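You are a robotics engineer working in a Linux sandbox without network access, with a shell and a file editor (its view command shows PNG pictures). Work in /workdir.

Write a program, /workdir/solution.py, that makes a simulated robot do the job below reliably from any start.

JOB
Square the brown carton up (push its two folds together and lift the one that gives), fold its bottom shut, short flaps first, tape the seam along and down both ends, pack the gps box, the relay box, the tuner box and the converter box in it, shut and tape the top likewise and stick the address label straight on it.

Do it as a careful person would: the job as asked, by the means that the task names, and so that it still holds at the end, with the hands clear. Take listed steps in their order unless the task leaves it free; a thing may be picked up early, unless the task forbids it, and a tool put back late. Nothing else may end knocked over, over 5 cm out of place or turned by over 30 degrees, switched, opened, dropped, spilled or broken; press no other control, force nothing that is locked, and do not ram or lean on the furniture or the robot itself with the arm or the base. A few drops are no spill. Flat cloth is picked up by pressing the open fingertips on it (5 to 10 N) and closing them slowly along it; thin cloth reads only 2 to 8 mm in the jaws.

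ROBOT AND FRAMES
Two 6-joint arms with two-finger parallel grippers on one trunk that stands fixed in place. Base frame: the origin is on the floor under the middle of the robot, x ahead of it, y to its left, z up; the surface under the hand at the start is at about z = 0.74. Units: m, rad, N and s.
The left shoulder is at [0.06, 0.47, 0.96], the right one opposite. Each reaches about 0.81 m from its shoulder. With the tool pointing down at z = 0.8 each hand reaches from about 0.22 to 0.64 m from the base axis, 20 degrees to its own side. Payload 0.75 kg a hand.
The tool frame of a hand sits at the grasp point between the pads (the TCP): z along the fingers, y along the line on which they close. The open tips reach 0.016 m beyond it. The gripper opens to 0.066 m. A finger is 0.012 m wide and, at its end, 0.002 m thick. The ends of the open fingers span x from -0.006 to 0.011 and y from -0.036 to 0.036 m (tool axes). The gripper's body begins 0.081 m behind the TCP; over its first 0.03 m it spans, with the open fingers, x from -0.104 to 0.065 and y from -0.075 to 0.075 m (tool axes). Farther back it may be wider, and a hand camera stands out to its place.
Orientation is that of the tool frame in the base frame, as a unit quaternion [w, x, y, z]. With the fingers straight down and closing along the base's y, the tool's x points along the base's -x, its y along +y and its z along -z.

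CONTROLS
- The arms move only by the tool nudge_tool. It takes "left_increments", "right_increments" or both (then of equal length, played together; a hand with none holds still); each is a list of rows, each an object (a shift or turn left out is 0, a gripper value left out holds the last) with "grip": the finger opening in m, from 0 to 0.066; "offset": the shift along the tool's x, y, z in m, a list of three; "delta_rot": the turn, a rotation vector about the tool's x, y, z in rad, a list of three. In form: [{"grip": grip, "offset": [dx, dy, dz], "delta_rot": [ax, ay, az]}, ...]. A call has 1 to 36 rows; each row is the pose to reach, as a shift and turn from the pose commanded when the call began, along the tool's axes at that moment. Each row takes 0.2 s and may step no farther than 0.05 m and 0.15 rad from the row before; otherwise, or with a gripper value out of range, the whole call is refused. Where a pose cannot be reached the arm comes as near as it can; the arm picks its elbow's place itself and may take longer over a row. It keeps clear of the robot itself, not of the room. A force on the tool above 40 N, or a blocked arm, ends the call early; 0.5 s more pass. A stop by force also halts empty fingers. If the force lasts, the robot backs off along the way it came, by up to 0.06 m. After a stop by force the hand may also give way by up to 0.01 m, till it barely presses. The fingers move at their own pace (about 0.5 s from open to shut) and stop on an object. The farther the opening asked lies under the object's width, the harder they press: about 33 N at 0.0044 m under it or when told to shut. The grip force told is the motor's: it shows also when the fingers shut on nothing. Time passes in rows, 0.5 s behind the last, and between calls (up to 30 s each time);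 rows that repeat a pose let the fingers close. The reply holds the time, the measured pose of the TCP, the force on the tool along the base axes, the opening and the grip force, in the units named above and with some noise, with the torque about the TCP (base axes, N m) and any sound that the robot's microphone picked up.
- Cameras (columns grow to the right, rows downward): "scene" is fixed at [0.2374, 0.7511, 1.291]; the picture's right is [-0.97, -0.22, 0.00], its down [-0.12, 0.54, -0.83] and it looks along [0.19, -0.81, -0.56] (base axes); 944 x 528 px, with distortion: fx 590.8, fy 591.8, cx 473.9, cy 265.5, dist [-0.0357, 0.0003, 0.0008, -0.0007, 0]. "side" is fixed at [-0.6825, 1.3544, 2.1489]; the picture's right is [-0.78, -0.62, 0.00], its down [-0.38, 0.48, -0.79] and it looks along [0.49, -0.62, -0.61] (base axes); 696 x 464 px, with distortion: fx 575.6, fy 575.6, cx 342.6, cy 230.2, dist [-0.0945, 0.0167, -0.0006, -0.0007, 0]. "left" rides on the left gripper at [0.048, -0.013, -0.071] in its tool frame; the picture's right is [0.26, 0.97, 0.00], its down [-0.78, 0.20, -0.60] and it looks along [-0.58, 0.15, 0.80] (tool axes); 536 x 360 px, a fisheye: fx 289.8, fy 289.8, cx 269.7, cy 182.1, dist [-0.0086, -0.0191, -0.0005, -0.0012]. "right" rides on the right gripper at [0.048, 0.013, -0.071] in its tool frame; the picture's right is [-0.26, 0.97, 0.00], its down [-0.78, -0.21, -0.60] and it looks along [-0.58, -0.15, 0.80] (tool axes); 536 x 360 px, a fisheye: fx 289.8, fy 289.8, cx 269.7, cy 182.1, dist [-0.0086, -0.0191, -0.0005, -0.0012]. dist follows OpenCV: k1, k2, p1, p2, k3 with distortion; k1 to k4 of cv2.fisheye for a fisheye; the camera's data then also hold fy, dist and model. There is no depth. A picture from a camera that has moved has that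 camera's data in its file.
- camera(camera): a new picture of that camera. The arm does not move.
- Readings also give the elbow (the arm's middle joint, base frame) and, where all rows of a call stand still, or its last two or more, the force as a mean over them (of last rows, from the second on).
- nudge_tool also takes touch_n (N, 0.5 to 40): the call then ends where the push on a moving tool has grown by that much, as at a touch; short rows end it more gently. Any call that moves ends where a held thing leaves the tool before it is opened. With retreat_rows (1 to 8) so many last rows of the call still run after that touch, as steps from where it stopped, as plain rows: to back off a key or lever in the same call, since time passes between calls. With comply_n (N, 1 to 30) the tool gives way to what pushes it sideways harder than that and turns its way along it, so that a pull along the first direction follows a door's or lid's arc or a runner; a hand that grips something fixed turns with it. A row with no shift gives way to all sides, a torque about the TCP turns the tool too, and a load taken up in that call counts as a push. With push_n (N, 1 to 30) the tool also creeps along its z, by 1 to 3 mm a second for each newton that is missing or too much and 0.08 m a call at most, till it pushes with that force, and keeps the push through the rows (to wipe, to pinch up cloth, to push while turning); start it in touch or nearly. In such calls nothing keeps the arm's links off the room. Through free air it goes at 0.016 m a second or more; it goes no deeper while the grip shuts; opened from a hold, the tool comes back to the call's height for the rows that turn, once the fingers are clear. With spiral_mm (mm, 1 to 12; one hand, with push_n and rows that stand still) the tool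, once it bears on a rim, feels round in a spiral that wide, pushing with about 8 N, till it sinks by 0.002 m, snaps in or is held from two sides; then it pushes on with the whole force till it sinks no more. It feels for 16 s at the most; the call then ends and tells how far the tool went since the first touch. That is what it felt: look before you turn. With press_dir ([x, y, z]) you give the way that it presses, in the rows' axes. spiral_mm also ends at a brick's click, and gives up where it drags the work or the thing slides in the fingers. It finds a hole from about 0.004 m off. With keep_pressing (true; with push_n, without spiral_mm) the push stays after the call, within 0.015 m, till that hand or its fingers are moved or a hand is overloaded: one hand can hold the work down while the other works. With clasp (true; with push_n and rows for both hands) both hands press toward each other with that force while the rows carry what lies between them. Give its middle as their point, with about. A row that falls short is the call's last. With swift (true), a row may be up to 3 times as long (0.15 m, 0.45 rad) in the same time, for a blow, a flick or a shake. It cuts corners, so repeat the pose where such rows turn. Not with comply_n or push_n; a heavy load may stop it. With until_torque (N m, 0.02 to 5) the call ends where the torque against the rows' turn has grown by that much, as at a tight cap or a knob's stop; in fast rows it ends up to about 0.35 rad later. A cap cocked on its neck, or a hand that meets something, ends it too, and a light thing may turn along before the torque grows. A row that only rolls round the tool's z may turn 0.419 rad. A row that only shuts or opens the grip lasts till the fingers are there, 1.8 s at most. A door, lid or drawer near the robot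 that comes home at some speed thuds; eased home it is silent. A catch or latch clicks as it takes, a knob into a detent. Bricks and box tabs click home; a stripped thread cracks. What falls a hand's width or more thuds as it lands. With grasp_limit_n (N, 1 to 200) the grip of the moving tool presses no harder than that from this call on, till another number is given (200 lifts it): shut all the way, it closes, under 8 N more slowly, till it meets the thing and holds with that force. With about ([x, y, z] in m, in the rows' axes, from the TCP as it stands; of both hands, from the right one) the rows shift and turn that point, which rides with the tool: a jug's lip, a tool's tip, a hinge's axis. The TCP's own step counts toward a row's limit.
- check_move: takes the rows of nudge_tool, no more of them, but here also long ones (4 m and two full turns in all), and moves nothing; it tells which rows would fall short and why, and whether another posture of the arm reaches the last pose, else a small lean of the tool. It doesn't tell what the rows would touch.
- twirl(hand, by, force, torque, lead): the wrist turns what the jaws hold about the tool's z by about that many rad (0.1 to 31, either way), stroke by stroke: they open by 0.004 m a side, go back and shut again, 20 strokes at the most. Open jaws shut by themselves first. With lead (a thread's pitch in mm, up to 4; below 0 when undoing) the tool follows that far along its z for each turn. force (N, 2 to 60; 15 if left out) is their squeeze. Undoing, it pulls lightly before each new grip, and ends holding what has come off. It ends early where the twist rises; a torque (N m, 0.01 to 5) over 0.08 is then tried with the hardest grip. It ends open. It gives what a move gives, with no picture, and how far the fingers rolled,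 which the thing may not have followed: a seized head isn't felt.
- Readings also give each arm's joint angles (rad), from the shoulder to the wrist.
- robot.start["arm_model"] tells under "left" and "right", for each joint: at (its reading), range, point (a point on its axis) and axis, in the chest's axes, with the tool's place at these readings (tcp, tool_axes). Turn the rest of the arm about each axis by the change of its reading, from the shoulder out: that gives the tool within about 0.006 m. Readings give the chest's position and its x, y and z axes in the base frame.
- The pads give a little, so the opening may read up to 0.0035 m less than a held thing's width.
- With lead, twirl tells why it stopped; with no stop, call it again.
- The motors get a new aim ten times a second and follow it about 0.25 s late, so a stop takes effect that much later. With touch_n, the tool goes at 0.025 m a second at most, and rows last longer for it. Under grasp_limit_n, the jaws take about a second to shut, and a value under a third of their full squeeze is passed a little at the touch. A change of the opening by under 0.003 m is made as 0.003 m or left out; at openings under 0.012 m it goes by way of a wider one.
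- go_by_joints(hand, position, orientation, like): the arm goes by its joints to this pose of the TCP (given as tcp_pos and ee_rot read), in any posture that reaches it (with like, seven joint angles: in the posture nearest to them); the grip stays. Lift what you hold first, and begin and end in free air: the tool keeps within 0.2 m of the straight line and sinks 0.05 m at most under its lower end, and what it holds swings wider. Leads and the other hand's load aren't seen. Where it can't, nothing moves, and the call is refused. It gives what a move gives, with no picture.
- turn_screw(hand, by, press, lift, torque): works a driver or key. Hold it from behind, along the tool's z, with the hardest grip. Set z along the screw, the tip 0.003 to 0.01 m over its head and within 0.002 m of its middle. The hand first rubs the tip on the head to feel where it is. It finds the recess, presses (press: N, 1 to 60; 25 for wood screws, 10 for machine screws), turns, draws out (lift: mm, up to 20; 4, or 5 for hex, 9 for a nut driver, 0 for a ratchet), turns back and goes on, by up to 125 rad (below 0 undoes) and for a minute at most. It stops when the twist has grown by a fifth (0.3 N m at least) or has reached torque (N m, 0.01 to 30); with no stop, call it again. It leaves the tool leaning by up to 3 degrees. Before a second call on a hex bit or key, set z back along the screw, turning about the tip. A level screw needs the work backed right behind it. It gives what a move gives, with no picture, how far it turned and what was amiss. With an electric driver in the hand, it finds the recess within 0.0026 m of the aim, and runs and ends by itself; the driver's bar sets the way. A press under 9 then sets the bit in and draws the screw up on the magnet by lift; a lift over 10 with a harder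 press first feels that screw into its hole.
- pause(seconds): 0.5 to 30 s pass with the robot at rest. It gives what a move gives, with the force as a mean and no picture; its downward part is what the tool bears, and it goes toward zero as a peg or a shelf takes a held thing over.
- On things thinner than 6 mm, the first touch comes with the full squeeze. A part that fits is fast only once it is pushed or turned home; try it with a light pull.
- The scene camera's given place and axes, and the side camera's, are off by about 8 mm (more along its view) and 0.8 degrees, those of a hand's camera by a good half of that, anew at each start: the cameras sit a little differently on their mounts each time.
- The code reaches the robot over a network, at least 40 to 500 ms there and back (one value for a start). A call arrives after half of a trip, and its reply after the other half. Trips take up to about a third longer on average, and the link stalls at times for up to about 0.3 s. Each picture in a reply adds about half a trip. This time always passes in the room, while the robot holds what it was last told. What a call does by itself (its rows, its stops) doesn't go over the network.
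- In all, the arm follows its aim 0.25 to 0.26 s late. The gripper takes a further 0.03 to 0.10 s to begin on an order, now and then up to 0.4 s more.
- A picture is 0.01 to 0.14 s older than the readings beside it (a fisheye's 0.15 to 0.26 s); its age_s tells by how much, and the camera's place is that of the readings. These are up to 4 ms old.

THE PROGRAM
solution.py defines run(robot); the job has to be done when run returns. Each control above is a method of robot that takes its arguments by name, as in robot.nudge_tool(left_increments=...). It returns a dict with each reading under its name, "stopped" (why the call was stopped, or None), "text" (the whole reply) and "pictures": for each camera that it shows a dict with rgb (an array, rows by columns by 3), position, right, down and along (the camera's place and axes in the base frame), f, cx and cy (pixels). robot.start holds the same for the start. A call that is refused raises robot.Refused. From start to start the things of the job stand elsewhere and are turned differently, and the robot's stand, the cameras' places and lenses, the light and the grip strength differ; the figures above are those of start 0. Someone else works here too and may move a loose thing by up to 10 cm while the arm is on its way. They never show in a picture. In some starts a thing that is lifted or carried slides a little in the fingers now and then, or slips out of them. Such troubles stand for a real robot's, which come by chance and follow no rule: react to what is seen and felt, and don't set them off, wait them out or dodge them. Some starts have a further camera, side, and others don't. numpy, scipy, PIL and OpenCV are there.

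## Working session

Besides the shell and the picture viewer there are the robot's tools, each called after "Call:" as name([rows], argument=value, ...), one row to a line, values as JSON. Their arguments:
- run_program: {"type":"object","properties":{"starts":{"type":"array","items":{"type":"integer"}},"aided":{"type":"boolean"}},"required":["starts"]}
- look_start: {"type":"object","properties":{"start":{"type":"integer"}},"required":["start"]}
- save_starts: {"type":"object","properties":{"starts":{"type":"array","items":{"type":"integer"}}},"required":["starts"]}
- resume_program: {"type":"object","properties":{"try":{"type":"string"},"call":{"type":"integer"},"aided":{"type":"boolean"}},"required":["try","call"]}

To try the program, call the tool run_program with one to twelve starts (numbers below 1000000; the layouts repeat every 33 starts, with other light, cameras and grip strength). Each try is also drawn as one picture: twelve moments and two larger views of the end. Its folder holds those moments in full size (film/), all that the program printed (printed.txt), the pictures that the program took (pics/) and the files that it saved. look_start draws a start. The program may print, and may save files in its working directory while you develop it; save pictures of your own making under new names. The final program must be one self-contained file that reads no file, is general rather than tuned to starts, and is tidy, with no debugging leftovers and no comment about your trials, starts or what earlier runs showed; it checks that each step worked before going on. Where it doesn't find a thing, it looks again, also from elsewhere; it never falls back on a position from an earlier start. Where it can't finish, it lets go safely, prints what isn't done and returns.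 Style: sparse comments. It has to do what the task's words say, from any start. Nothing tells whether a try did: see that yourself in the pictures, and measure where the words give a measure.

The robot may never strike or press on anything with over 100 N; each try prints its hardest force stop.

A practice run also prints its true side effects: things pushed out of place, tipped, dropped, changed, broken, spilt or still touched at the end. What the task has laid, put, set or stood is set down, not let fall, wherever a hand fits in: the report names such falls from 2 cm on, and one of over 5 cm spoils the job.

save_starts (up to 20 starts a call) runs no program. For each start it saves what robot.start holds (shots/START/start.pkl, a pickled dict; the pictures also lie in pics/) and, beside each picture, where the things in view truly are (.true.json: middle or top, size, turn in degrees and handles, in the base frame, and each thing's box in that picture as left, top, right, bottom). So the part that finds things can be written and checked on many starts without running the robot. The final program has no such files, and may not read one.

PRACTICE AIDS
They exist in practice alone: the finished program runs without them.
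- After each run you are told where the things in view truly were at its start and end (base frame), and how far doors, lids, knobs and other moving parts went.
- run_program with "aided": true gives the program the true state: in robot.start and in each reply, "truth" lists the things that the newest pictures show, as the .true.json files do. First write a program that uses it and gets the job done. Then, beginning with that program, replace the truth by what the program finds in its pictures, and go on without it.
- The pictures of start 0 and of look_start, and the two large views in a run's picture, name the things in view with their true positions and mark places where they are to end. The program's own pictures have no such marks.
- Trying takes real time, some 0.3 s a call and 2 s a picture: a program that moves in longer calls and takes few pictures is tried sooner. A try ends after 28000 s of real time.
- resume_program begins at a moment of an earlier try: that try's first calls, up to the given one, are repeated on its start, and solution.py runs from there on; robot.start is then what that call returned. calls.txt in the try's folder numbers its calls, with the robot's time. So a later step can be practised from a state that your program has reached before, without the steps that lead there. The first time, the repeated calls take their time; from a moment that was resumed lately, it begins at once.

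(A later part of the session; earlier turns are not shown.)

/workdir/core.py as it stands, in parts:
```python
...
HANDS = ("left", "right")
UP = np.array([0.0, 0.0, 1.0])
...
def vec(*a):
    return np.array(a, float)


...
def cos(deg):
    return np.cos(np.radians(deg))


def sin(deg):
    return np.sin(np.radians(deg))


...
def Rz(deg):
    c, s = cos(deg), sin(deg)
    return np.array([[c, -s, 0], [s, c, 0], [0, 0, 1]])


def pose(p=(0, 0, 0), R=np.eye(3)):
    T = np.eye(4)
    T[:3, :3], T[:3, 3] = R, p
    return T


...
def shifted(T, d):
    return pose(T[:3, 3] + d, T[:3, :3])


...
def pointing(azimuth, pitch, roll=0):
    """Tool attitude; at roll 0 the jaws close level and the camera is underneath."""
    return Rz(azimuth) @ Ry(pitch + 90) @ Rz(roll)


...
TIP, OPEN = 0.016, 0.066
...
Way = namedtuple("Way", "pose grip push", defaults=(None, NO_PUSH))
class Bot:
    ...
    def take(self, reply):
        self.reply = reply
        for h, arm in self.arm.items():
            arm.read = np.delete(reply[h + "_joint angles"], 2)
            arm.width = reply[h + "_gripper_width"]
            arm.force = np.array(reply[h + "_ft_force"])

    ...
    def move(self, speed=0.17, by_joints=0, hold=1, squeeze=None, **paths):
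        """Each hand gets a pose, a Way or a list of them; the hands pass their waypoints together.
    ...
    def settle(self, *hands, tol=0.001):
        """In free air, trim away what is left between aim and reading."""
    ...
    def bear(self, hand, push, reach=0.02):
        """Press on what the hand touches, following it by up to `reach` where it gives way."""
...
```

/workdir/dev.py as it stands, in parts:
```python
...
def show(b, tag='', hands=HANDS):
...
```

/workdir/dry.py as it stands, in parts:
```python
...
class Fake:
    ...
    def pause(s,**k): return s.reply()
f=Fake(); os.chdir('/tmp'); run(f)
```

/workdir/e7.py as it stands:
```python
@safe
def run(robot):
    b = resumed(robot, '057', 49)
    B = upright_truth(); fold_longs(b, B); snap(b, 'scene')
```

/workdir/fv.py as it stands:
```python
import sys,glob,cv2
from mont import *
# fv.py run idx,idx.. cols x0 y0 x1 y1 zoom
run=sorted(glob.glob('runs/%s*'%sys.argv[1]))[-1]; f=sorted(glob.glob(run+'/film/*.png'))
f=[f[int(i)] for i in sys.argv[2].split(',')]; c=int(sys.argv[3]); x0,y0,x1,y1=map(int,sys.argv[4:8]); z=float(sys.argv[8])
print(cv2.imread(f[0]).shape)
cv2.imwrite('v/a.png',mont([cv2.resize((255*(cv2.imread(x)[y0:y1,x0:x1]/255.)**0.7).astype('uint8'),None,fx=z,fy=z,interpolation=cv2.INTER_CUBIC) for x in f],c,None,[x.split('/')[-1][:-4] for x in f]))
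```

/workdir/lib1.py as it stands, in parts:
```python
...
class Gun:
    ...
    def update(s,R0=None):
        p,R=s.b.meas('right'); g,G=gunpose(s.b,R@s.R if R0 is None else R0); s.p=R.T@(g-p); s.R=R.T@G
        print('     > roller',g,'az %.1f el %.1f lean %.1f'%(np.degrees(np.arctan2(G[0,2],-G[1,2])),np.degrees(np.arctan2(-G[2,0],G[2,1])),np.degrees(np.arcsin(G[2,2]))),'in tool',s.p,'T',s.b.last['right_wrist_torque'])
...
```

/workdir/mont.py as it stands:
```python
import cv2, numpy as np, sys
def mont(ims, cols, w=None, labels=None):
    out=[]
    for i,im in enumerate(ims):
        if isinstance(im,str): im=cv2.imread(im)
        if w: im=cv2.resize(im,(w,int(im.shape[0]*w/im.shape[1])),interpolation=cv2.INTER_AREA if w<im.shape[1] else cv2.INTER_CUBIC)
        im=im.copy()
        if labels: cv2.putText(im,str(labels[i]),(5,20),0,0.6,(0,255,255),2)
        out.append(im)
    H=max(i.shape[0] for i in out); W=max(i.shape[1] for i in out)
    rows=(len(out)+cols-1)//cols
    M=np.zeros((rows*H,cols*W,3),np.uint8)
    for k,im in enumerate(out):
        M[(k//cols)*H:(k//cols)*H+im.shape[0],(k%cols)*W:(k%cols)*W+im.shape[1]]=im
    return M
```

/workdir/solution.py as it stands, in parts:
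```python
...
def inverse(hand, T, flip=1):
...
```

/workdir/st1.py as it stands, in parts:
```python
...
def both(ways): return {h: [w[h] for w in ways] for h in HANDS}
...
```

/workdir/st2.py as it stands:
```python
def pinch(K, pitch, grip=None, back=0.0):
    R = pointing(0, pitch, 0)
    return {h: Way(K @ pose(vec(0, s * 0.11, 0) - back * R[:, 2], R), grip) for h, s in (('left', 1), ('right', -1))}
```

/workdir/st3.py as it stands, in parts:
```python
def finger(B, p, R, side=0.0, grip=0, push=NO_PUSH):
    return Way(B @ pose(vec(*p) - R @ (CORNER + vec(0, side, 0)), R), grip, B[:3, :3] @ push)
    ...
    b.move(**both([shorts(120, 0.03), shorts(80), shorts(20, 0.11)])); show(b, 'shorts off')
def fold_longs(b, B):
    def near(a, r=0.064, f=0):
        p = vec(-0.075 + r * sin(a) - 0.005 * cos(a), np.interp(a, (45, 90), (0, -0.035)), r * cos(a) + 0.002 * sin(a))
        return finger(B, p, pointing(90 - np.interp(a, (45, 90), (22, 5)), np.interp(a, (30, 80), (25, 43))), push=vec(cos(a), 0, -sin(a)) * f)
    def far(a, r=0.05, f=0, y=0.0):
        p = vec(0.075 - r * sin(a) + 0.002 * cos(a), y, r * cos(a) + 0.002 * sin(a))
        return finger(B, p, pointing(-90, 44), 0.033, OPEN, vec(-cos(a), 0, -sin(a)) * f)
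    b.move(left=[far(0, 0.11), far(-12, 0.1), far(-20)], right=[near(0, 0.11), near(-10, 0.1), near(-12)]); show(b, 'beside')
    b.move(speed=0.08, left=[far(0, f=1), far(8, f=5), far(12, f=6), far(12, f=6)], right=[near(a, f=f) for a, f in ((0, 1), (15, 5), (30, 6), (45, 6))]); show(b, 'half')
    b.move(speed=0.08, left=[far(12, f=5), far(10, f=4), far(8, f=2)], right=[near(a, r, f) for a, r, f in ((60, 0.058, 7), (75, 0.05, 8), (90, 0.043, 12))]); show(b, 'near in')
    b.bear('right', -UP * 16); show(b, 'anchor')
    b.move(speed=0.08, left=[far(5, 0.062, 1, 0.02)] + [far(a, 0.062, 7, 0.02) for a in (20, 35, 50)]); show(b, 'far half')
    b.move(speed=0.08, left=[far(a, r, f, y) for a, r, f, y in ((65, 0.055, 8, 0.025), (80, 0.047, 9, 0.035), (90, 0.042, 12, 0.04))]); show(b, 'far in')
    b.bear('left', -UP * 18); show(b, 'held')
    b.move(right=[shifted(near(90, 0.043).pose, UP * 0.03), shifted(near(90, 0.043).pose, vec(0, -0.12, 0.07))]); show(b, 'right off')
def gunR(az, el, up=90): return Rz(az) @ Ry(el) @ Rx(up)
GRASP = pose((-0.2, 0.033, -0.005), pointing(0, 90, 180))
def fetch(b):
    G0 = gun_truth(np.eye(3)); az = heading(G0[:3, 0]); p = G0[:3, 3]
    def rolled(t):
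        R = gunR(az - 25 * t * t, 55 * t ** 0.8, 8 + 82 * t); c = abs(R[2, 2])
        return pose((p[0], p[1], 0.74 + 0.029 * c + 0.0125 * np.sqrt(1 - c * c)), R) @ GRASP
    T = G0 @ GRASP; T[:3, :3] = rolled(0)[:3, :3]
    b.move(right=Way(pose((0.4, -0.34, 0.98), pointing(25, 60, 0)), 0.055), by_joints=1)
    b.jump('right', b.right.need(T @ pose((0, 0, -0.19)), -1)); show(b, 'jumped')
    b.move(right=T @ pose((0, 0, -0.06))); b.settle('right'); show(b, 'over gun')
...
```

View /workdir/start0/pics/000_scene.png

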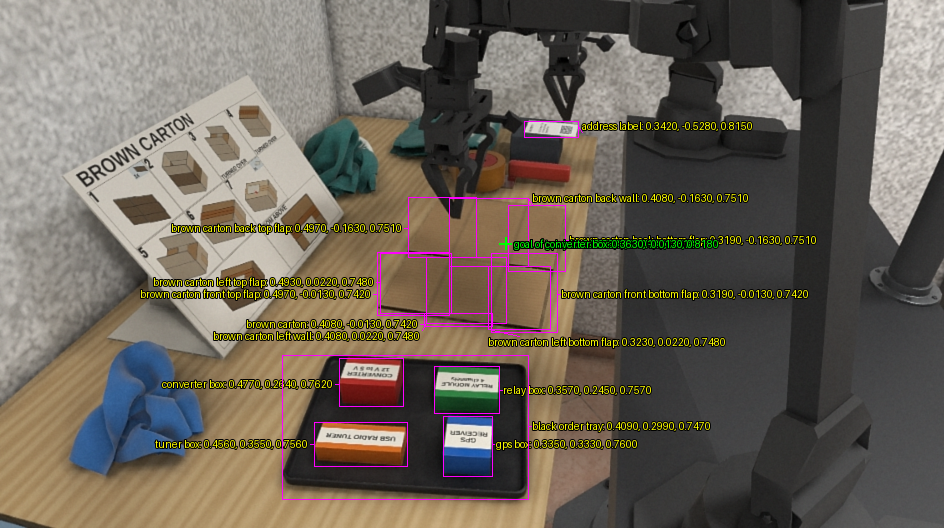

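```bash
cd /workdir; python3 - <<'E'
s=open('st3.py').read()
a=s.index('def fold_longs'); e=s.index('def gunR')
new='''def fold_longs(b, B, skew=30):
    def longs(a, lift=0.0, f=(0, 0), lap=0.024):
        slope = min(36, 90 - a)
        x = 0.075 - 0.075 * sin(a) + 0.002 * cos(a) + lap * cos(slope)
        z = 0.075 * cos(a) + 0.002 * sin(a) - lap * sin(slope) + lift
        R = pointing(skew - 90, np.interp(a, (50, 90), (40, 48)))
        return {h: finger(B @ pose(R=Rz(turn)), (x, -0.018, z), R, -0.002, push=vec(-f[0], 0, -f[1])) for h, turn in (('left', 0), ('right', 180))}
    b.move(**{h: shifted(w.pose, B[:3, 1] * 0.05 * s) for (h, w), s in zip(longs(0, 0.06).items(), (1, -1))})
    b.move(**longs(0, 0.025)); b.settle(*HANDS); show(b, 'beside')
    b.move(speed=0.08, **both([longs(0, 0, (1, 2)), longs(10, 0, (3, 4)), longs(22, 0, (4, 6))])); show(b, '22')
    b.move(speed=0.08, **both([longs(35, 0, (3, 6)), longs(50, 0, (2, 7))])); show(b, '50')
    b.move(speed=0.08, **both([longs(65, 0, (1, 8)), longs(80, 0, (0, 9)), longs(90, 0, (0, 12))])); show(b, '90')
    b.take(b.robot.pause(seconds=8))
    b.move(**both([longs(70, 0.005), longs(45, 0.03)])); show(b, 'off')
'''
open('st3.py','w').write(s[:a]+new+s[e:])
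E
./mk st1.py st2.py st3.py e7.py; python3 dry.py 057 49
```

```text
beside [52 t5] l0,0,0 F0,0,0 r0,-1,1 F0,0,0 | lbf=91 lw=90 rbf=91 rw=90 [0.332, -0.037, 0.866] y-80.0 t90
22 [53 t7] l21,8,12 F0,0,0 r-12,10,10 F0,0,0 | lbf=91 lw=90 rbf=91 rw=90 [0.332, -0.037, 0.866] y-80.0 t90
50 [54 t8] l13,0,13 F0,0,0 r-6,8,13 F0,0,0 | lbf=91 lw=90 rbf=91 rw=90 [0.332, -0.037, 0.866] y-80.0 t90
90 [55 t10] l6,-7,30 F0,0,0 r1,5,22 F0,0,0 | lbf=91 lw=90 rbf=91 rw=90 [0.332, -0.037, 0.866] y-80.0 t90
off [57 t12] l-1,-3,-10 F0,0,0 r2,4,-5 F0,0,0 | lbf=91 lw=90 rbf=91 rw=90 [0.332, -0.037, 0.866] y-80.0 t90
```

Call:
resume_program(try="057_start34", call=49, aided=true)

```text
start 34: the program ran to its end; ended at 119 s after 8 calls; force stops 0; side effects: pc carton back bottom is still touched; pc carton front bottom is still touched; picture: runs/059_start34/film.png
truly, at the start (base frame, m): brown carton middle [0.462, 0.041, 0.742], turned -86.0 degrees; gps box middle [0.508, 0.296, 0.76], turned 106.0 degrees; brown carton inside top [0.418, 0.038, 0.818], turned -86.0 degrees; relay box middle [0.475, 0.381, 0.757], turned 106.0 degrees; tuner box middle [0.39, 0.26, 0.756], turned 106.0 degrees; converter box middle [0.358, 0.347, 0.762], turned 106.0 degrees; address label middle [0.334, -0.519, 0.815], turned -104.0 degrees; brown carton back bottom flap middle [0.385, -0.115, 0.751], turned to 0.0 degrees (shut 90.0, open 0.0); brown carton front bottom flap middle [0.373, 0.034, 0.742], turned to 0.0 degrees (shut 90.0, open 0.0); brown carton left bottom flap middle [0.375, 0.07, 0.748], turned to 0.0 degrees (shut 90.0, open 0.0); brown carton right bottom flap middle [0.392, -0.15, 0.744], turned to -0.0 degrees (shut 90.0, open 0.0); black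 order tray middle [0.43, 0.321, 0.747], turned 106.0 degrees; brown carton back wall middle [0.474, -0.108, 0.751], turned to 178.0 degrees (shut 90.0, open 0.0); brown carton left wall middle [0.459, 0.076, 0.748], turned to 2.0 degrees (shut 90.0, open 0.0); brown carton left top flap middle [0.544, 0.083, 0.748], turned to 0.0 degrees (shut 90.0, open 0.0); brown carton back top flap middle [0.562, -0.101, 0.751], turned to 0.0 degrees (shut 90.0, open 0.0)
truly, at the end (base frame, m): brown carton middle [0.336, -0.028, 0.866], turned -78.0 degrees; gps box middle [0.508, 0.296, 0.76], turned 106.0 degrees; brown carton inside top [0.411, -0.012, 0.911], turned -78.0 degrees; relay box middle [0.475, 0.381, 0.757], turned 106.0 degrees; tuner box middle [0.39, 0.26, 0.756], turned 106.0 degrees; converter box middle [0.358, 0.347, 0.762], turned 106.0 degrees; address label middle [0.334, -0.519, 0.815], turned -104.0 degrees; brown carton front bottom flap middle [0.353, -0.025, 0.951], turned to 26.7 degrees (shut 90.0, open 0.0); brown carton back bottom flap middle [0.484, -0.004, 0.955], turned to 5.1 degrees (shut 90.0, open 0.0); brown carton left bottom flap middle [0.395, 0.056, 0.912], turned to 91.2 degrees (shut 90.0, open 0.0); brown carton back wall middle [0.487, -0.003, 0.866], turned to 92.6 degrees (shut 90.0, open 0.0); brown carton right bottom flap middle [0.428, -0.087, 0.912], turned to 91.1 degrees (shut 90.0, open 0.0); brown carton left wall middle [0.389, 0.094, 0.866], turned to 87.4 degrees (shut 90.0, open 0.0); brown carton right wall middle [0.435, -0.125, 0.866], turned to 87.4 degrees (shut 90.0, open 0.0); brown carton front top flap middle [0.336, -0.028, 0.778], turned to 0.2 degrees (shut 90.0, open 0.0); brown carton back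 top flap middle [0.486, -0.003, 0.778], turned to 1.5 degrees (shut 90.0, open 0.0)
truly, parts that move: brown carton back bottom flap turns from 90 (shut) to 0 (open) degrees: 0 at the start, -0.5 to 5.6 on the way, 5.1 at the end; brown carton front bottom flap turns from 90 (shut) to 0 (open) degrees: 0 at the start, -0.6 to 27.9 on the way, 26.7 at the end; brown carton left bottom flap turns from 90 (shut) to 0 (open) degrees: 0 at the start, 0 to 91.3 on the way, 91.2 at the end; brown carton right bottom flap turns from 90 (shut) to 0 (open) degrees: -0 at the start, -0 to 91.2 on the way, 91.1 at the end; brown carton back wall turns from 90 (shut) to 0 (open) degrees: 178 at the start, 90.1 to 178 on the way, 92.6 at the end; brown carton left wall turns from 90 (shut) to 0 (open) degrees: 2 at the start, 2 to 89.9 on the way, 87.4 at the end; brown carton left top flap turns from 90 (shut) to 0 (open) degrees: 0 at the start, 0 to 0 on the way, 0 at the end; brown carton back top flap turns from 90 (shut) to 0 (open) degrees: 0 at the start, 0 to 1.5 on the way, 1.5 at the end
beside [53 t115] l0,1,0 F-4,5,-1 r-1,-1,-1 F2,2,0 | lbf=91 lw=90 rbf=91 rw=90 [0.332, -0.037, 0.866] y-80.0 t90
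22 [54 t117] l-32,-26,-3 F20,-3,8 r13,-2,-6 F-16,-13,12 | kbf=3 fbf=10 lbf=91 lw=88 rbf=91 rw=88 [0.334, -0.03, 0.866] y-79.0 t90
EXTRA {'stopped in row 5 (left hand)': 'the arm was blocked (hand on the other arm); the commanded pose is now the measured one'}
['375,run', '515,run', '492,fold_longs', '261,move', '242,play', '214,sync', '222,jump', '331,call'] Refused: it found no way there; nothing moved
```

```bash
cd /workdir; ls runs/059_start34/film; python3 fv.py 059 6,7,9,11 2 100 0 640 360 1.2
```

```text
00_106s.png
01_106s.png
02_112s.png
03_112s.png
04_112s.png
05_112s.png
06_118s.png
07_118s.png
08_118s.png
09_118s.png
10_119s.png
11_119s.png
(400, 640, 3)
```

View /workdir/v/a.png

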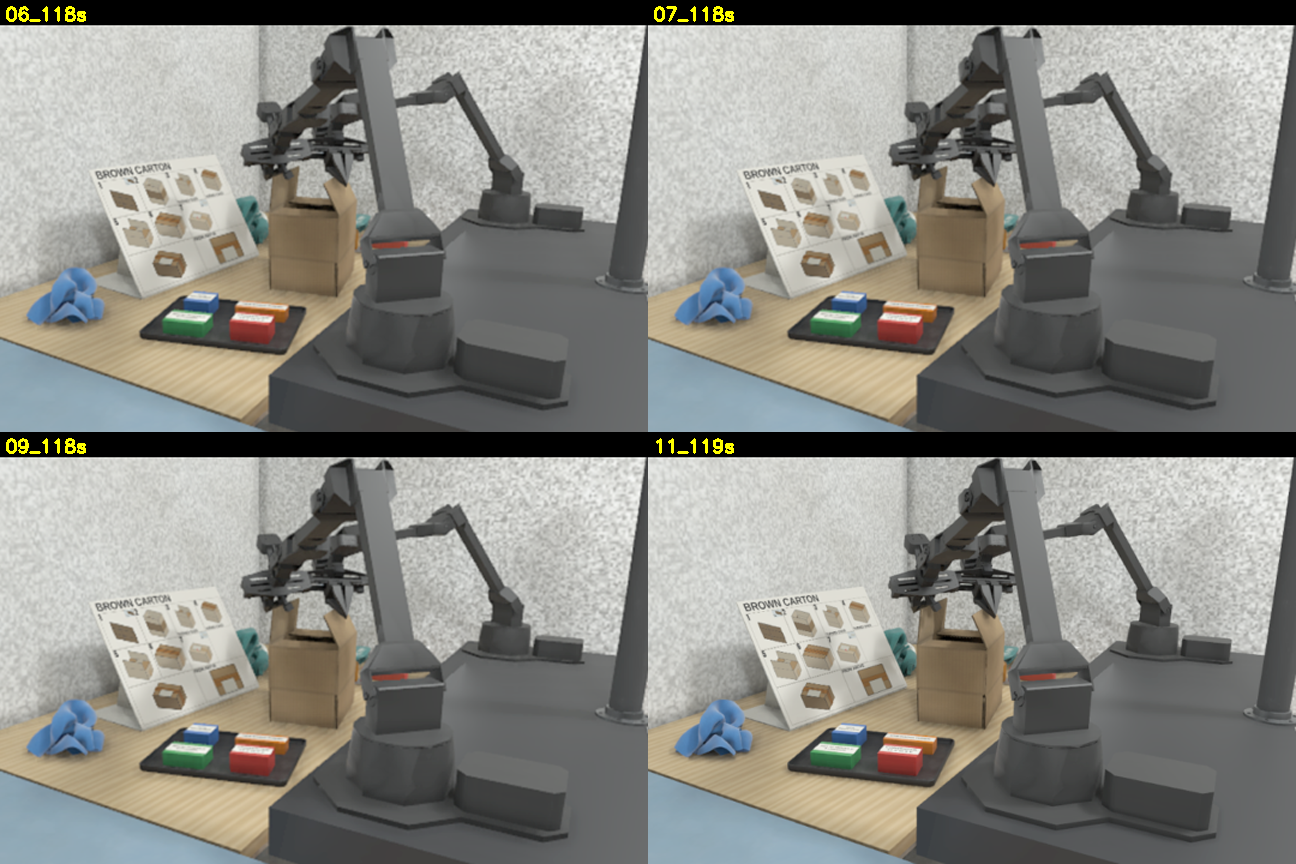

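```bash
cd /workdir; python3 - <<'E'
s=open('st3.py').read()
a=s.index('def fold_longs'); e=s.index('def gunR')
new='''def fold_longs(b, B):
    def far(a, lift=0.0, f=(0, 0), lap=0.024):
        slope = min(36, 90 - a)
        x = 0.075 - 0.075 * sin(a) + 0.002 * cos(a) + lap * cos(slope)
        z = 0.075 * cos(a) + 0.002 * sin(a) - lap * sin(slope) + lift
        R = pointing(np.interp(a, (40, 85), (-60, -85)), np.interp(a, (40, 80), (40, 46)))
        return finger(B, (x, np.interp(a, (45, 85), (-0.018, 0.04)), z), R, -0.002, push=vec(-f[0], 0, -f[1]))
    def side(x, z, f=0): return finger(B, (x, 0, z), pointing(40, 25), push=vec(f, 0, 0))
    def near(a, r=0.066, f=0):
        p = vec(-0.075 + r * sin(a) - 0.004 * cos(a), np.interp(a, (45, 90), (0, -0.035)), r * cos(a) + 0.002 * sin(a))
        return finger(B, p, pointing(np.interp(a, (30, 90), (40, 60)), np.interp(a, (30, 80), (25, 43))), push=vec(cos(a), 0, -sin(a)) * f)
    b.move(left=far(0, 0.06), right=finger(B, (-0.11, -0.1, 0.11), pointing(60, 25)))
    b.move(left=far(0, 0.025), right=[side(-0.11, 0.05), side(-0.09, -0.012)]); b.settle(*HANDS); show(b, 'beside')
    b.move(speed=0.08, left=[far(0, 0, (1, 2)), far(10, 0, (3, 4)), far(22, 0, (4, 6))], right=[side(-0.08, -0.012, 1), side(-0.08, -0.012, 3), side(-0.08, -0.012, 4)]); show(b, '22')
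    b.move(speed=0.08, left=[far(35, 0, (3, 6)), far(50, 0, (2, 7))], right=[side(-0.08, -0.012, 3), side(-0.08, -0.012, 1)]); show(b, '50')
    b.move(speed=0.08, left=[far(65, 0, (1, 8)), far(80, 0, (0, 9)), far(90, 0, (0, 14))], right=[side(-0.09, -0.012), side(-0.1, 0.03), near(-15)]); show(b, '90')
    b.bear('left', -UP * 20); show(b, 'anchor'); G = b.left.goal
    def anchor(f): return Way(G, push=-UP * 20 - B[:3, 0] * f)
    steps = ((0, 1), (15, 5), (30, 6), (45, 6))
    b.move(speed=0.08, right=[near(a, f=f) for a, f in steps], left=[anchor(f * cos(a) * 0.7) for a, f in steps]); show(b, 'half')
    steps = ((60, 0.062, 7), (75, 0.055, 8), (90, 0.05, 12))
    b.move(speed=0.08, right=[near(*s) for s in steps], left=[anchor(f * cos(a) * 0.7) for a, r, f in steps]); show(b, 'near in')
    b.take(b.robot.pause(seconds=8))
    b.move(left=[far(70, 0.005), far(60, 0.04)], right=[near(70, 0.06), near(35, 0.085)]); show(b, 'off')
'''
open('st3.py','w').write(s[:a]+new+s[e:])
E
./mk st1.py st2.py st3.py e7.py; python3 dry.py 057 49 | cut -c1-100
```

```text
['375,run', '525,run', '494,fold_longs', '256,move', '256,<genexpr>', '277,rows_needed'] <run_path>.
```

Call:
resume_program(try="057_start34", call=49, aided=true)

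```text
start 34: the program ran to its end; ended at 112 s after 1 calls; force stops 0; side effects: none; picture: runs/060_start34/film.png
truly, at the start (base frame, m): brown carton middle [0.462, 0.041, 0.742], turned -86.0 degrees; gps box middle [0.508, 0.296, 0.76], turned 106.0 degrees; brown carton inside top [0.418, 0.038, 0.818], turned -86.0 degrees; relay box middle [0.475, 0.381, 0.757], turned 106.0 degrees; tuner box middle [0.39, 0.26, 0.756], turned 106.0 degrees; converter box middle [0.358, 0.347, 0.762], turned 106.0 degrees; address label middle [0.334, -0.519, 0.815], turned -104.0 degrees; brown carton back bottom flap middle [0.385, -0.115, 0.751], turned to 0.0 degrees (shut 90.0, open 0.0); brown carton front bottom flap middle [0.373, 0.034, 0.742], turned to 0.0 degrees (shut 90.0, open 0.0); brown carton left bottom flap middle [0.375, 0.07, 0.748], turned to 0.0 degrees (shut 90.0, open 0.0); brown carton right bottom flap middle [0.392, -0.15, 0.744], turned to -0.0 degrees (shut 90.0, open 0.0); black order tray middle [0.43, 0.321, 0.747], turned 106.0 degrees; brown carton back wall middle [0.474, -0.108, 0.751], turned to 178.0 degrees (shut 90.0, open 0.0); brown carton left wall middle [0.459, 0.076, 0.748], turned to 2.0 degrees (shut 90.0, open 0.0); brown carton left top flap middle [0.544, 0.083, 0.748], turned to 0.0 degrees (shut 90.0, open 0.0); brown carton back top flap middle [0.562, -0.101, 0.751], turned to 0.0 degrees (shut 90.0, open 0.0)
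truly, at the end (base frame, m): brown carton middle [0.332, -0.037, 0.866], turned -80.0 degrees; gps box middle [0.508, 0.296, 0.76], turned 106.0 degrees; brown carton inside top [0.408, -0.023, 0.911], turned -80.0 degrees; relay box middle [0.475, 0.381, 0.757], turned 106.0 degrees; tuner box middle [0.39, 0.26, 0.756], turned 106.0 degrees; converter box middle [0.358, 0.347, 0.762], turned 106.0 degrees; address label middle [0.334, -0.519, 0.815], turned -104.0 degrees; brown carton back bottom flap middle [0.484, -0.01, 0.955], turned to -0.5 degrees (shut 90.0, open 0.0); brown carton front bottom flap middle [0.332, -0.037, 0.955], turned to -0.6 degrees (shut 90.0, open 0.0); brown carton right bottom flap middle [0.421, -0.096, 0.912], turned to 91.2 degrees (shut 90.0, open 0.0); brown carton back wall middle [0.483, -0.01, 0.866], turned to 90.1 degrees (shut 90.0, open 0.0); brown carton left bottom flap middle [0.395, 0.049, 0.912], turned to 91.3 degrees (shut 90.0, open 0.0); brown carton right wall middle [0.428, -0.133, 0.866], turned to 89.9 degrees (shut 90.0, open 0.0); brown carton left wall middle [0.388, 0.087, 0.866], turned to 89.9 degrees (shut 90.0, open 0.0); brown carton back top flap middle [0.483, -0.01, 0.778], turned to 0.9 degrees (shut 90.0, open 0.0); brown carton right top flap middle [0.427, -0.133, 0.782], turned to -0.0 degrees (shut 90.0, open 0.0)
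truly, parts that move: brown carton back bottom flap turns from 90 (shut) to 0 (open) degrees: 0 at the start, -0.5 to 0 on the way, -0.5 at the end; brown carton front bottom flap turns from 90 (shut) to 0 (open) degrees: 0 at the start, -0.6 to 0 on the way, -0.6 at the end; brown carton left bottom flap turns from 90 (shut) to 0 (open) degrees: 0 at the start, 0 to 91.3 on the way, 91.3 at the end; brown carton right bottom flap turns from 90 (shut) to 0 (open) degrees: -0 at the start, -0 to 91.2 on the way, 91.2 at the end; brown carton back wall turns from 90 (shut) to 0 (open) degrees: 178 at the start, 90.1 to 178 on the way, 90.1 at the end; brown carton left wall turns from 90 (shut) to 0 (open) degrees: 2 at the start, 2 to 89.9 on the way, 89.9 at the end; brown carton left top flap turns from 90 (shut) to 0 (open) degrees: 0 at the start, 0 to 0 on the way, 0 at the end; brown carton back top flap turns from 90 (shut) to 0 (open) degrees: 0 at the start, 0 to 0.9 on the way, 0.9 at the end
['375,run', '525,run', '494,fold_longs', '256,move', '256,<genexpr>', '277,rows_needed'] <run_path>.Failed: the right wrist would pass its limit
```

```bash
cd /workdir; python3 - <<'E'
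s=open('st3.py').read()
s=s.replace("""    b.move(left=far(0, 0.06), right=finger(B, (-0.11, -0.1, 0.11), pointing(60, 25)))
""","""    b.move(left=far(0, 0.06), right=finger(B, (-0.06, -0.15, 0.2), pointing(80, 30)))
    b.move(by_joints=-1, right=finger(B, (-0.11, -0.03, 0.15), pointing(50, 25)))
""")
open('st3.py','w').write(s)
E
./mk st1.py st2.py st3.py e7.py; python3 dry.py 057 49 | cut -c1-200
```

```text
['375,run', '526,run', '495,fold_longs', '256,move', '256,<genexpr>', '272,rows_needed', '268,<lambda>', '170,need'] <run_path>.Failed: the right hand cannot reach [ 0.299 -0.076  1.066]
```

```bash
cd /workdir; python3 - <<'E'
s=open('st3.py').read()
s=s.replace("right=finger(B, (-0.06, -0.15, 0.2), pointing(80, 30)))","right=finger(B, (-0.03, -0.17, 0.2), pointing(85, 45)))")
s=s.replace("finger(B, (-0.11, -0.03, 0.15), pointing(50, 25))","finger(B, (-0.11, -0.03, 0.2), pointing(50, 25))")
open('st3.py','w').write(s)
E
./mk st1.py st2.py st3.py e7.py; python3 dry.py 057 49 | cut -c1-200
```

```text
['375,run', '526,run', '495,fold_longs', '256,move', '256,<genexpr>', '272,rows_needed', '268,<lambda>', '170,need'] <run_path>.Failed: the right hand cannot reach [ 0.299 -0.076  1.108]
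```

```bash
cd /workdir; cat > /tmp/q.py <<'E'
import sys,runpy,numpy as np
globals().update(runpy.run_path('/workdir/solution.py'))
B=pose((0.408,-0.023,0.9165),Rz(10))
for p,az,pi in (((0,-0.14,0.1),90,30),((-0.03,-0.17,0.2),85,45),((-0.11,-0.03,0.2),50,25),((-0.11,0,0.05),40,25),((-0.08,0,-0.012),40,25),((-0.05,0,0.05),40,25),((-0.03,-0.035,0),60,43),((-0.08,0,-0.012),70,25),((-0.03,-0.035,0),85,43)):
    T=finger(B,p,pointing(az,pi)).pose
    print(p,az,pi,[np.degrees(inverse('right',T,f)).round() for f in (1,-1)])
E
python3 /tmp/q.py
```

```text
(0, -0.14, 0.1) 90 30 [array([  18.,   16.,   93.,   63.,   74., -103.]), array([  18.,   16.,   93., -117.,  -74.,   77.])]
(-0.03, -0.17, 0.2) 85 45 [array([ 20.,   5.,  81.,  44.,  83., -76.]), array([  20.,    5.,   81., -136.,  -83.,  104.])]
(-0.11, -0.03, 0.2) 50 25 [array([ 57., -15., 114.,   9.,  16., -10.]), array([  57.,  -15.,  114., -171.,  -16.,  170.])]
(-0.11, 0, 0.05) 40 25 [array([  67.,    3.,  127., -129.,   20.,  138.]), array([ 67.,   3., 127.,  51., -20., -42.])]
(-0.08, 0, -0.012) 40 25 [array([  63.,   14.,  126., -154.,   27.,  162.]), array([ 63.,  14., 126.,  26., -27., -18.])]
(-0.05, 0, 0.05) 40 25 [array([  59.,    8.,  119., -145.,   14.,  150.]), array([ 59.,   8., 119.,  35., -14., -30.])]
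(-0.03, -0.035, 0) 60 43 [array([ 44.,  14., 109.,  57.,  22., -73.]), array([  44.,   14.,  109., -123.,  -22.,  107.])]
(-0.08, 0, -0.012) 70 25 [array([  46.,   17.,  122.,  120.,   36., -141.]), array([ 46.,  17., 122., -60., -36.,  39.])]
(-0.03, -0.035, 0) 85 43 [array([ 37.,  21.,  98.,  57.,  48., -93.]), array([  37.,   21.,   98., -123.,  -48.,   87.])]
```

```bash
cd /workdir; python3 - <<'E'
s=open('st3.py').read()
a=s.index('    def side(x'); e=s.index('    b.move(left=far(0, 0.025)')
new='''    def side(x, z, f=0): return finger(B, (x, 0, z), pointing(0, 25), 0, 0.05, vec(f, 0, 0))
    def near(a, r=0.066, f=0):
        p = vec(-0.075 + r * sin(a) - 0.003 * cos(a), 0, r * cos(a) + 0.002 * sin(a))
        return finger(B, p, pointing(0, np.interp(a, (30, 80), (25, 35))), 0, 0.05, vec(cos(a), 0, -sin(a)) * f)
    b.move(right=finger(B, (-0.06, -0.15, 0.13), pointing(70, 50)))
    b.move(by_joints=1, right=finger(B, (-0.12, -0.05, 0.13), pointing(10, 55)))
    b.move(left=far(0, 0.06), right=side(-0.11, 0.08))
'''
s=s[:a]+new+s[e:]
s=s.replace("right=[side(-0.11, 0.05), side(-0.09, -0.012)]","right=side(-0.09, -0.012)")
open('st3.py','w').write(s)
E
./mk st1.py st2.py st3.py e7.py; python3 dry.py 057 49 | cut -c1-100
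```

```text
beside [55 t12] l0,0,0 F0,0,0 r0,0,0 F0,0,0 | lbf=91 lw=90 rbf=91 rw=90 [0.332, -0.037, 0.866] y-80.
22 [56 t13] l19,10,5 F0,0,0 r-10,1,-6 F0,0,0 | lbf=91 lw=90 rbf=91 rw=90 [0.332, -0.037, 0.866] y-80
50 [57 t15] l9,1,6 F0,0,0 r-3,-3,-5 F0,0,0 | lbf=91 lw=90 rbf=91 rw=90 [0.332, -0.037, 0.866] y-80.0
90 [58 t18] l6,-8,21 F0,0,0 r-1,-1,-14 F0,0,0 | lbf=91 lw=90 rbf=91 rw=90 [0.332, -0.037, 0.866] y-8
anchor [59 t19] l9,-12,39 F0,0,0 r-1,-1,-14 F0,0,0 | lbf=91 lw=90 rbf=91 rw=90 [0.332, -0.037, 0.866
half [60 t22] l19,-5,40 F0,0,0 r-10,5,2 F0,0,0 | lbf=91 lw=90 rbf=91 rw=90 [0.332, -0.037, 0.866] y-
near in [61 t24] l9,-12,39 F0,0,0 r4,6,21 F0,0,0 | lbf=91 lw=90 rbf=91 rw=90 [0.332, -0.037, 0.866] 
off [63 t27] l-1,1,-17 F0,0,0 r2,1,-10 F0,0,0 | lbf=91 lw=90 rbf=91 rw=90 [0.332, -0.037, 0.866] y-8
```

Call:
resume_program(try="057_start34", call=49, aided=true)

```text
start 34: the program ran to its end; ended at 144 s after 16 calls; force stops 0; side effects: none; picture: runs/061_start34/film.png
truly, at the start (base frame, m): brown carton middle [0.462, 0.041, 0.742], turned -86.0 degrees; gps box middle [0.508, 0.296, 0.76], turned 106.0 degrees; brown carton inside top [0.418, 0.038, 0.818], turned -86.0 degrees; relay box middle [0.475, 0.381, 0.757], turned 106.0 degrees; tuner box middle [0.39, 0.26, 0.756], turned 106.0 degrees; converter box middle [0.358, 0.347, 0.762], turned 106.0 degrees; address label middle [0.334, -0.519, 0.815], turned -104.0 degrees; brown carton back bottom flap middle [0.385, -0.115, 0.751], turned to 0.0 degrees (shut 90.0, open 0.0); brown carton front bottom flap middle [0.373, 0.034, 0.742], turned to 0.0 degrees (shut 90.0, open 0.0); brown carton left bottom flap middle [0.375, 0.07, 0.748], turned to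 0.0 degrees (shut 90.0, open 0.0); brown carton right bottom flap middle [0.392, -0.15, 0.744], turned to -0.0 degrees (shut 90.0, open 0.0); black order tray middle [0.43, 0.321, 0.747], turned 106.0 degrees; brown carton back wall middle [0.474, -0.108, 0.751], turned to 178.0 degrees (shut 90.0, open 0.0); brown carton left wall middle [0.459, 0.076, 0.748], turned to 2.0 degrees (shut 90.0, open 0.0); brown carton left top flap middle [0.544, 0.083, 0.748], turned to 0.0 degrees (shut 90.0, open 0.0); brown carton back top flap middle [0.562, -0.101, 0.751], turned to 0.0 degrees (shut 90.0, open 0.0)
truly, at the end (base frame, m): brown carton middle [0.288, -0.036, 0.866], turned -80.0 degrees; gps box middle [0.508, 0.296, 0.76], turned 106.0 degrees; brown carton inside top [0.364, -0.023, 0.911], turned -80.0 degrees; relay box middle [0.475, 0.381, 0.757], turned 106.0 degrees; tuner box middle [0.39, 0.26, 0.756], turned 106.0 degrees; converter box middle [0.358, 0.347, 0.762], turned 106.0 degrees; address label middle [0.334, -0.519, 0.815], turned -104.0 degrees; brown carton back bottom flap middle [0.411, -0.021, 0.94], turned to 52.1 degrees (shut 90.0, open 0.0); brown carton front bottom flap middle [0.314, -0.032, 0.944], turned to 44.6 degrees (shut 90.0, open 0.0); brown carton right bottom flap middle [0.379, -0.099, 0.912], turned to 91.0 degrees (shut 90.0, open 0.0); brown carton left bottom flap middle [0.35, 0.046, 0.912], turned to 91.1 degrees (shut 90.0, open 0.0); brown carton back wall middle [0.44, -0.016, 0.866], turned to 92.6 degrees (shut 90.0, open 0.0); brown carton right wall middle [0.384, -0.136, 0.866], turned to 87.4 degrees (shut 90.0, open 0.0); brown carton left wall middle [0.345, 0.084, 0.866], turned to 87.4 degrees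 (shut 90.0, open 0.0); brown carton back top flap middle [0.444, -0.015, 0.778], turned to -5.2 degrees (shut 90.0, open 0.0); brown carton front top flap middle [0.294, -0.035, 0.777], turned to 9.2 degrees (shut 90.0, open 0.0)
truly, parts that move: brown carton back bottom flap turns from 90 (shut) to 0 (open) degrees: 0 at the start, -0.5 to 90 on the way, 52.1 at the end; brown carton front bottom flap turns from 90 (shut) to 0 (open) degrees: 0 at the start, -0.6 to 78 on the way, 44.6 at the end; brown carton left bottom flap turns from 90 (shut) to 0 (open) degrees: 0 at the start, 0 to 91.3 on the way, 91.1 at the end; brown carton right bottom flap turns from 90 (shut) to 0 (open) degrees: -0 at the start, -0 to 91.2 on the way, 91 at the end; brown carton back wall turns from 90 (shut) to 0 (open) degrees: 178 at the start, 89.6 to 178 on the way, 92.6 at the end; brown carton left wall turns from 90 (shut) to 0 (open) degrees: 2 at the start, 2 to 90.4 on the way, 87.4 at the end; brown carton left top flap turns from 90 (shut) to 0 (open) degrees: 0 at the start, 0 to 0 on the way, 0 at the end; brown carton back top flap turns from 90 (shut) to 0 (open) degrees: 0 at the start, -17.4 to 2.5 on the way, -5.2 at the end
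beside [55 t120] l1,1,4 F1,-2,1 r0,0,3 F-1,0,1 | lbf=91 lw=90 rbf=91 rw=90 [0.332, -0.037, 0.866] y-80.0 t90
22 [56 t122] l2,1,-6 F4,0,9 r-1,-1,-1 F-5,-4,0 | kbf=23 lbf=91 lw=87 rbf=91 rw=87 [0.335, -0.031, 0.867] y-80.0 t90
50 [57 t124] l2,0,5 F6,-5,6 r-1,-2,-1 F-3,-3,1 | kbf=59 ktf=2 lbf=91 lw=88 rbf=91 rw=88 [0.335, -0.031, 0.866] y-80.0 t90
90 [58 t126] l-13,-8,-6 F8,-3,15 r4,-2,0 F-2,0,-3 | kbf=68 ktf=-7 fbf=4 lbf=91 lw=90 rbf=91 rw=90 [0.311, -0.034, 0.866] y-79.0 t90
anchor [60 t129] l-15,-14,0 F4,1,16 r4,-3,-1 F-1,0,-2 | kbf=70 ktf=-7 fbf=5 lbf=91 lw=90 rbf=91 rw=90 [0.31, -0.034, 0.866] y-79.0 t90
half [61 t131] l-12,-11,1 F4,3,16 r-8,4,-1 F-2,-2,4 | kbf=69 ktf=-13 fbf=37 lbf=91 lw=90 rbf=91 rw=90 [0.304, -0.036, 0.866] y-78.0 t90
near in [62 t133] l-3,-9,10 F2,1,14 r-9,4,1 F6,5,12 | kbf=85 ktf=-17 fbf=74 ftf=19 lbf=91 lw=90 rbf=91 rw=90 [0.284, -0.04, 0.863] y-78.0 t90
off [64 t144] l0,0,4 F0,0,-2 r0,-1,3 F1,5,-1 | kbf=52 ktf=-5 fbf=45 ftf=9 lbf=91 lw=87 rbf=91 rw=87 [0.288, -0.036, 0.866] y-80.0 t90
```

```bash
cd /workdir; python3 - <<'E'
s=open('st3.py').read()
s=s.replace("np.interp(a, (45, 85), (-0.018, 0.04))","0.05").replace("np.interp(a, (40, 85), (-60, -85)), np.interp(a, (40, 80), (40, 46))","np.interp(a, (40, 80), (-60, -85)), np.interp(a, (40, 80), (40, 44))")
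s=s.replace("finger(B, (x, 0, z), pointing(0, 25), 0, 0.05","finger(B, (x, 0.05, z), pointing(0, 25), 0, OPEN")
s=s.replace("- 0.003 * cos(a), 0, r * cos(a)","- 0.003 * cos(a), 0.015, r * cos(a)").replace("(25, 35))), 0, 0.05,","(25, 35))), 0, OPEN,")
s=s.replace("right=[side(-0.09, -0.012), side(-0.1, 0.03), near(-15)]); show(b, '90')","right=side(-0.08, -0.012, 1)); show(b, '90')")
s=s.replace("    def anchor(f)","    b.move(right=[side(-0.095, -0.012), near(-20), near(-10)]); b.settle('right')\n    def anchor(f)")
open('st3.py','w').write(s)
E
./mk st1.py st2.py st3.py e7.py; python3 dry.py 057 49 | cut -c1-100 | grep -v lbf
```

```text
(no output)
```

Call:
resume_program(try="057_start34", call=49, aided=true)

```text
start 34: the program ran to its end; ended at 136 s after 17 calls; force stops 1, the hardest at 51 N; side effects: pc carton back bottom is still touched; pc carton front bottom is still touched; picture: runs/062_start34/film.png
truly, at the start (base frame, m): brown carton middle [0.462, 0.041, 0.742], turned -86.0 degrees; gps box middle [0.508, 0.296, 0.76], turned 106.0 degrees; brown carton inside top [0.418, 0.038, 0.818], turned -86.0 degrees; relay box middle [0.475, 0.381, 0.757], turned 106.0 degrees; tuner box middle [0.39, 0.26, 0.756], turned 106.0 degrees; converter box middle [0.358, 0.347, 0.762], turned 106.0 degrees; address label middle [0.334, -0.519, 0.815], turned -104.0 degrees; brown carton back bottom flap middle [0.385, -0.115, 0.751], turned to 0.0 degrees (shut 90.0, open 0.0); brown carton front bottom flap middle [0.373, 0.034, 0.742], turned to 0.0 degrees (shut 90.0, open 0.0); brown carton left bottom flap middle [0.375, 0.07, 0.748], turned to 0.0 degrees (shut 90.0, open 0.0); brown carton right bottom flap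 middle [0.392, -0.15, 0.744], turned to -0.0 degrees (shut 90.0, open 0.0); black order tray middle [0.43, 0.321, 0.747], turned 106.0 degrees; brown carton back wall middle [0.474, -0.108, 0.751], turned to 178.0 degrees (shut 90.0, open 0.0); brown carton left wall middle [0.459, 0.076, 0.748], turned to 2.0 degrees (shut 90.0, open 0.0); brown carton left top flap middle [0.544, 0.083, 0.748], turned to 0.0 degrees (shut 90.0, open 0.0); brown carton back top flap middle [0.562, -0.101, 0.751], turned to 0.0 degrees (shut 90.0, open 0.0)
truly, at the end (base frame, m): brown carton middle [0.365, -0.015, 0.869], turned -76.0 degrees; gps box middle [0.508, 0.296, 0.76], turned 106.0 degrees; brown carton inside top [0.441, 0.005, 0.912], turned -76.0 degrees; relay box middle [0.475, 0.381, 0.757], turned 106.0 degrees; tuner box middle [0.39, 0.26, 0.756], turned 106.0 degrees; converter box middle [0.358, 0.347, 0.762], turned 106.0 degrees; address label middle [0.334, -0.519, 0.815], turned -104.0 degrees; brown carton left bottom flap middle [0.422, 0.073, 0.911], turned to 91.2 degrees (shut 90.0, open 0.0); brown carton front bottom flap middle [0.372, -0.012, 0.958], turned to 6.5 degrees (shut 90.0, open 0.0); brown carton back bottom flap middle [0.48, 0.008, 0.916], turned to 90.3 degrees (shut 90.0, open 0.0); brown carton left wall middle [0.414, 0.109, 0.865], turned to 87.4 degrees (shut 90.0, open 0.0); brown carton back wall middle [0.516, 0.015, 0.865], turned to 92.6 degrees (shut 90.0, open 0.0); brown carton right bottom flap middle [0.461, -0.07, 0.913], turned to 93.2 degrees (shut 90.0, open 0.0); brown carton left top flap middle [0.412, 0.106, 0.78], turned to 1.1 degrees (shut 90.0, open 0.0); brown carton back top flap middle [0.503, 0.01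, 0.778], turned to 17.8 degrees (shut 90.0, open 0.0); brown carton right wall middle [0.468, -0.108, 0.869], turned to 87.4 degrees (shut 90.0, open 0.0)
truly, parts that move: brown carton back bottom flap turns from 90 (shut) to 0 (open) degrees: 0 at the start, -0.5 to 90.4 on the way, 90.3 at the end; brown carton front bottom flap turns from 90 (shut) to 0 (open) degrees: 0 at the start, -0.6 to 7 on the way, 6.5 at the end; brown carton left bottom flap turns from 90 (shut) to 0 (open) degrees: 0 at the start, 0 to 91.3 on the way, 91.2 at the end; brown carton right bottom flap turns from 90 (shut) to 0 (open) degrees: -0 at the start, -0 to 93.2 on the way, 93.2 at the end; brown carton back wall turns from 90 (shut) to 0 (open) degrees: 178 at the start, 90.1 to 178 on the way, 92.6 at the end; brown carton left wall turns from 90 (shut) to 0 (open) degrees: 2 at the start, 2 to 89.9 on the way, 87.4 at the end; brown carton left top flap turns from 90 (shut) to 0 (open) degrees: 0 at the start, 0 to 1.2 on the way, 1.1 at the end; brown carton back top flap turns from 90 (shut) to 0 (open) degrees: 0 at the start, 0 to 18.5 on the way, 17.8 at the end
beside [55 t120] l0,0,2 F-1,0,2 r0,1,3 F-1,-2,0 | lbf=91 lw=90 rbf=91 rw=90 [0.332, -0.037, 0.866] y-80.0 t90
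22 [56 t122] l-1,-1,-5 F4,1,10 r-3,-1,-2 F-3,-6,0 | kbf=23 lbf=91 lw=87 rbf=91 rw=87 [0.336, -0.03, 0.866] y-80.0 t90
50 [57 t123] l3,0,-1 F3,-2,6 r-2,-2,-2 F-2,-3,0 | kbf=54 ftf=2 lbf=91 lw=87 rbf=91 rw=87 [0.336, -0.03, 0.866] y-80.0 t90
90 [58 t126] l-2,-2,0 F2,-1,18 r-3,-2,-2 F0,-4,0 | kbf=90 ktf=4 lbf=91 lw=87 rbf=91 [0.337, -0.03, 0.866] y-80.0 t90
anchor [59 t127] l-2,-2,0 F0,-1,27 r-3,-2,-1 F-1,-3,1 | kbf=90 ktf=4 lbf=91 lw=87 rbf=91 [0.337, -0.03, 0.866] y-80.0 t90
half [63 t133] l-18,-16,1 F10,2,23 r9,-5,-20 F-13,-14,14 | kbf=90 ktf=18 fbf=7 ftf=-14 lbf=91 lw=87 rbf=93 rw=87 [0.362, -0.02, 0.867] y-76.0 t91
EXTRA {'stopped in row 4 (right hand)': 'the force on the tool passed its limit at 51 N (the readings are from after the stop); the commanded pose is now the measured one'}
['375,run', '528,run', '506,fold_longs', '261,move', '243,play'] <run_path>.Failed: stopped in row 4 (right hand): the force on the tool passed its limit at 51 N (the readings are from after the stop); the commanded pose is now the measured one
```

```bash
cd /workdir; python3 fv.py 062 6,8,9,11 2 200 40 440 240 2.6; ls runs/062_start34/film
```

```text
(400, 640, 3)
00_106s.png
01_106s.png
02_115s.png
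03_115s.png
04_122s.png
05_122s.png
06_129s.png
07_129s.png
08_136s.png
09_136s.png
10_136s.png
11_136s.png
```

View /workdir/v/a.png

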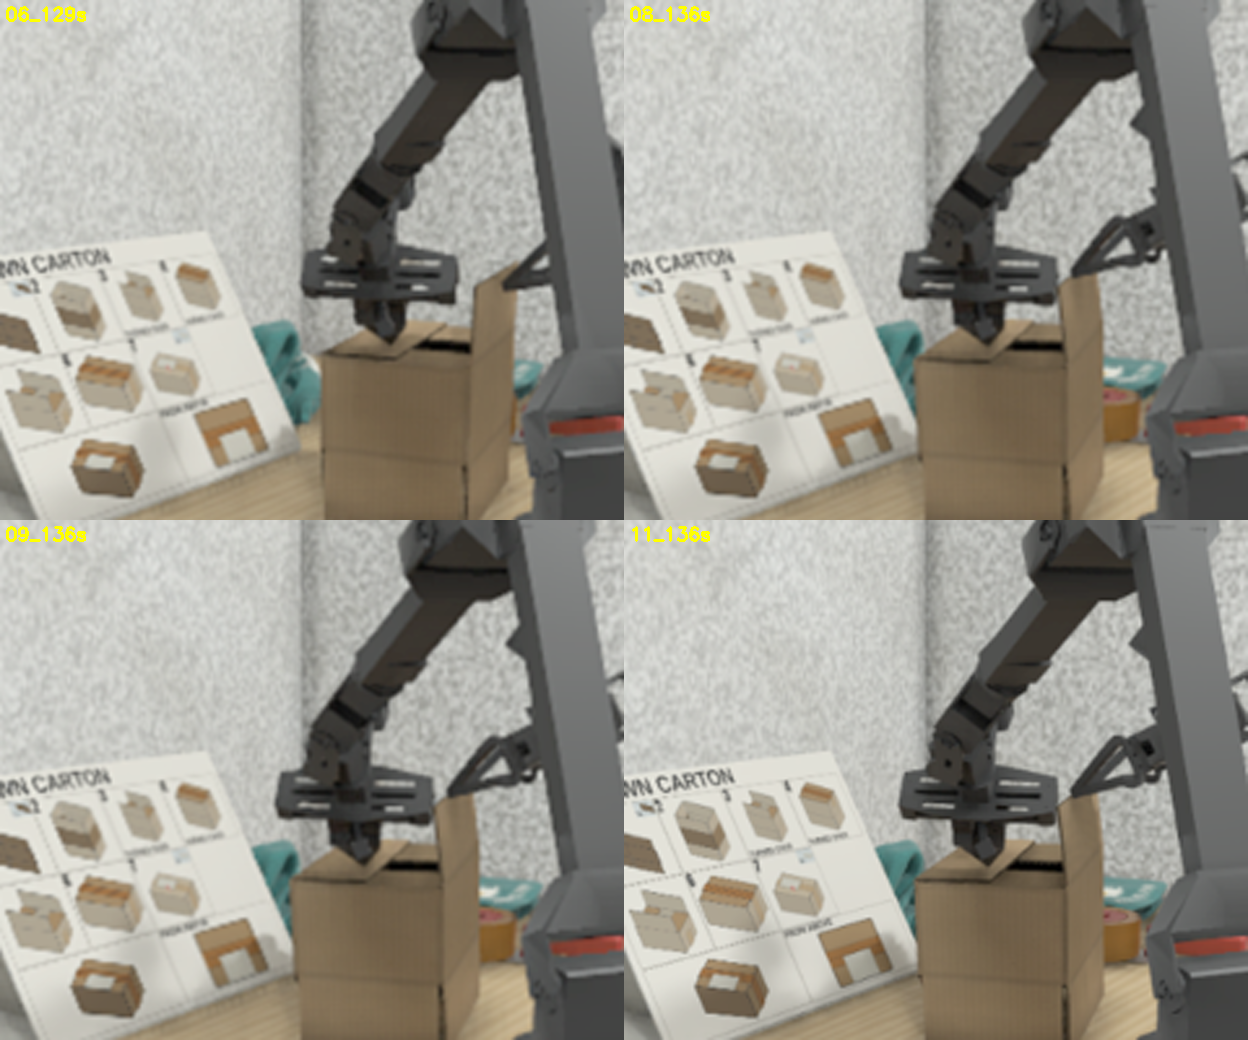

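```bash
cd /workdir; python3 - <<'E'
s=open('st3.py').read()
s=s.replace("finger(B, (x, 0.05, z), R, -0.002","finger(B, (x, 0.066, z), R, -0.002").replace("(-60, -85)","(-60, -97)")
s=s.replace("finger(B, (x, 0.05, z), pointing(0, 25), 0, OPEN","finger(B, (x, 0.06, z), pointing(0, 25), 0, OPEN")
s=s.replace("def near(a, r=0.066, f=0)","def near(a, r=0.05, f=0)").replace("- 0.003 * cos(a), 0.015, r","- np.interp(a, (0, 25), (0.008, 0.002)) * cos(a), 0.025, r").replace("np.interp(a, (30, 80), (25, 35))","np.interp(a, (10, 40), (25, 38))")
s=s.replace("((60, 0.062, 7), (75, 0.055, 8), (90, 0.05, 12))","((60, 0.05, 7), (75, 0.048, 8), (90, 0.046, 12))")
s=s.replace("b.bear('left', -UP * 20)","b.bear('left', -UP * 16)").replace("push=-UP * 20 - B","push=-UP * 16 - B")
open('st3.py','w').write(s)
E
./mk st1.py st2.py st3.py e7.py; python3 dry.py 057 49 | cut -c1-100 | grep -v lbf
```

```text
(no output)
```

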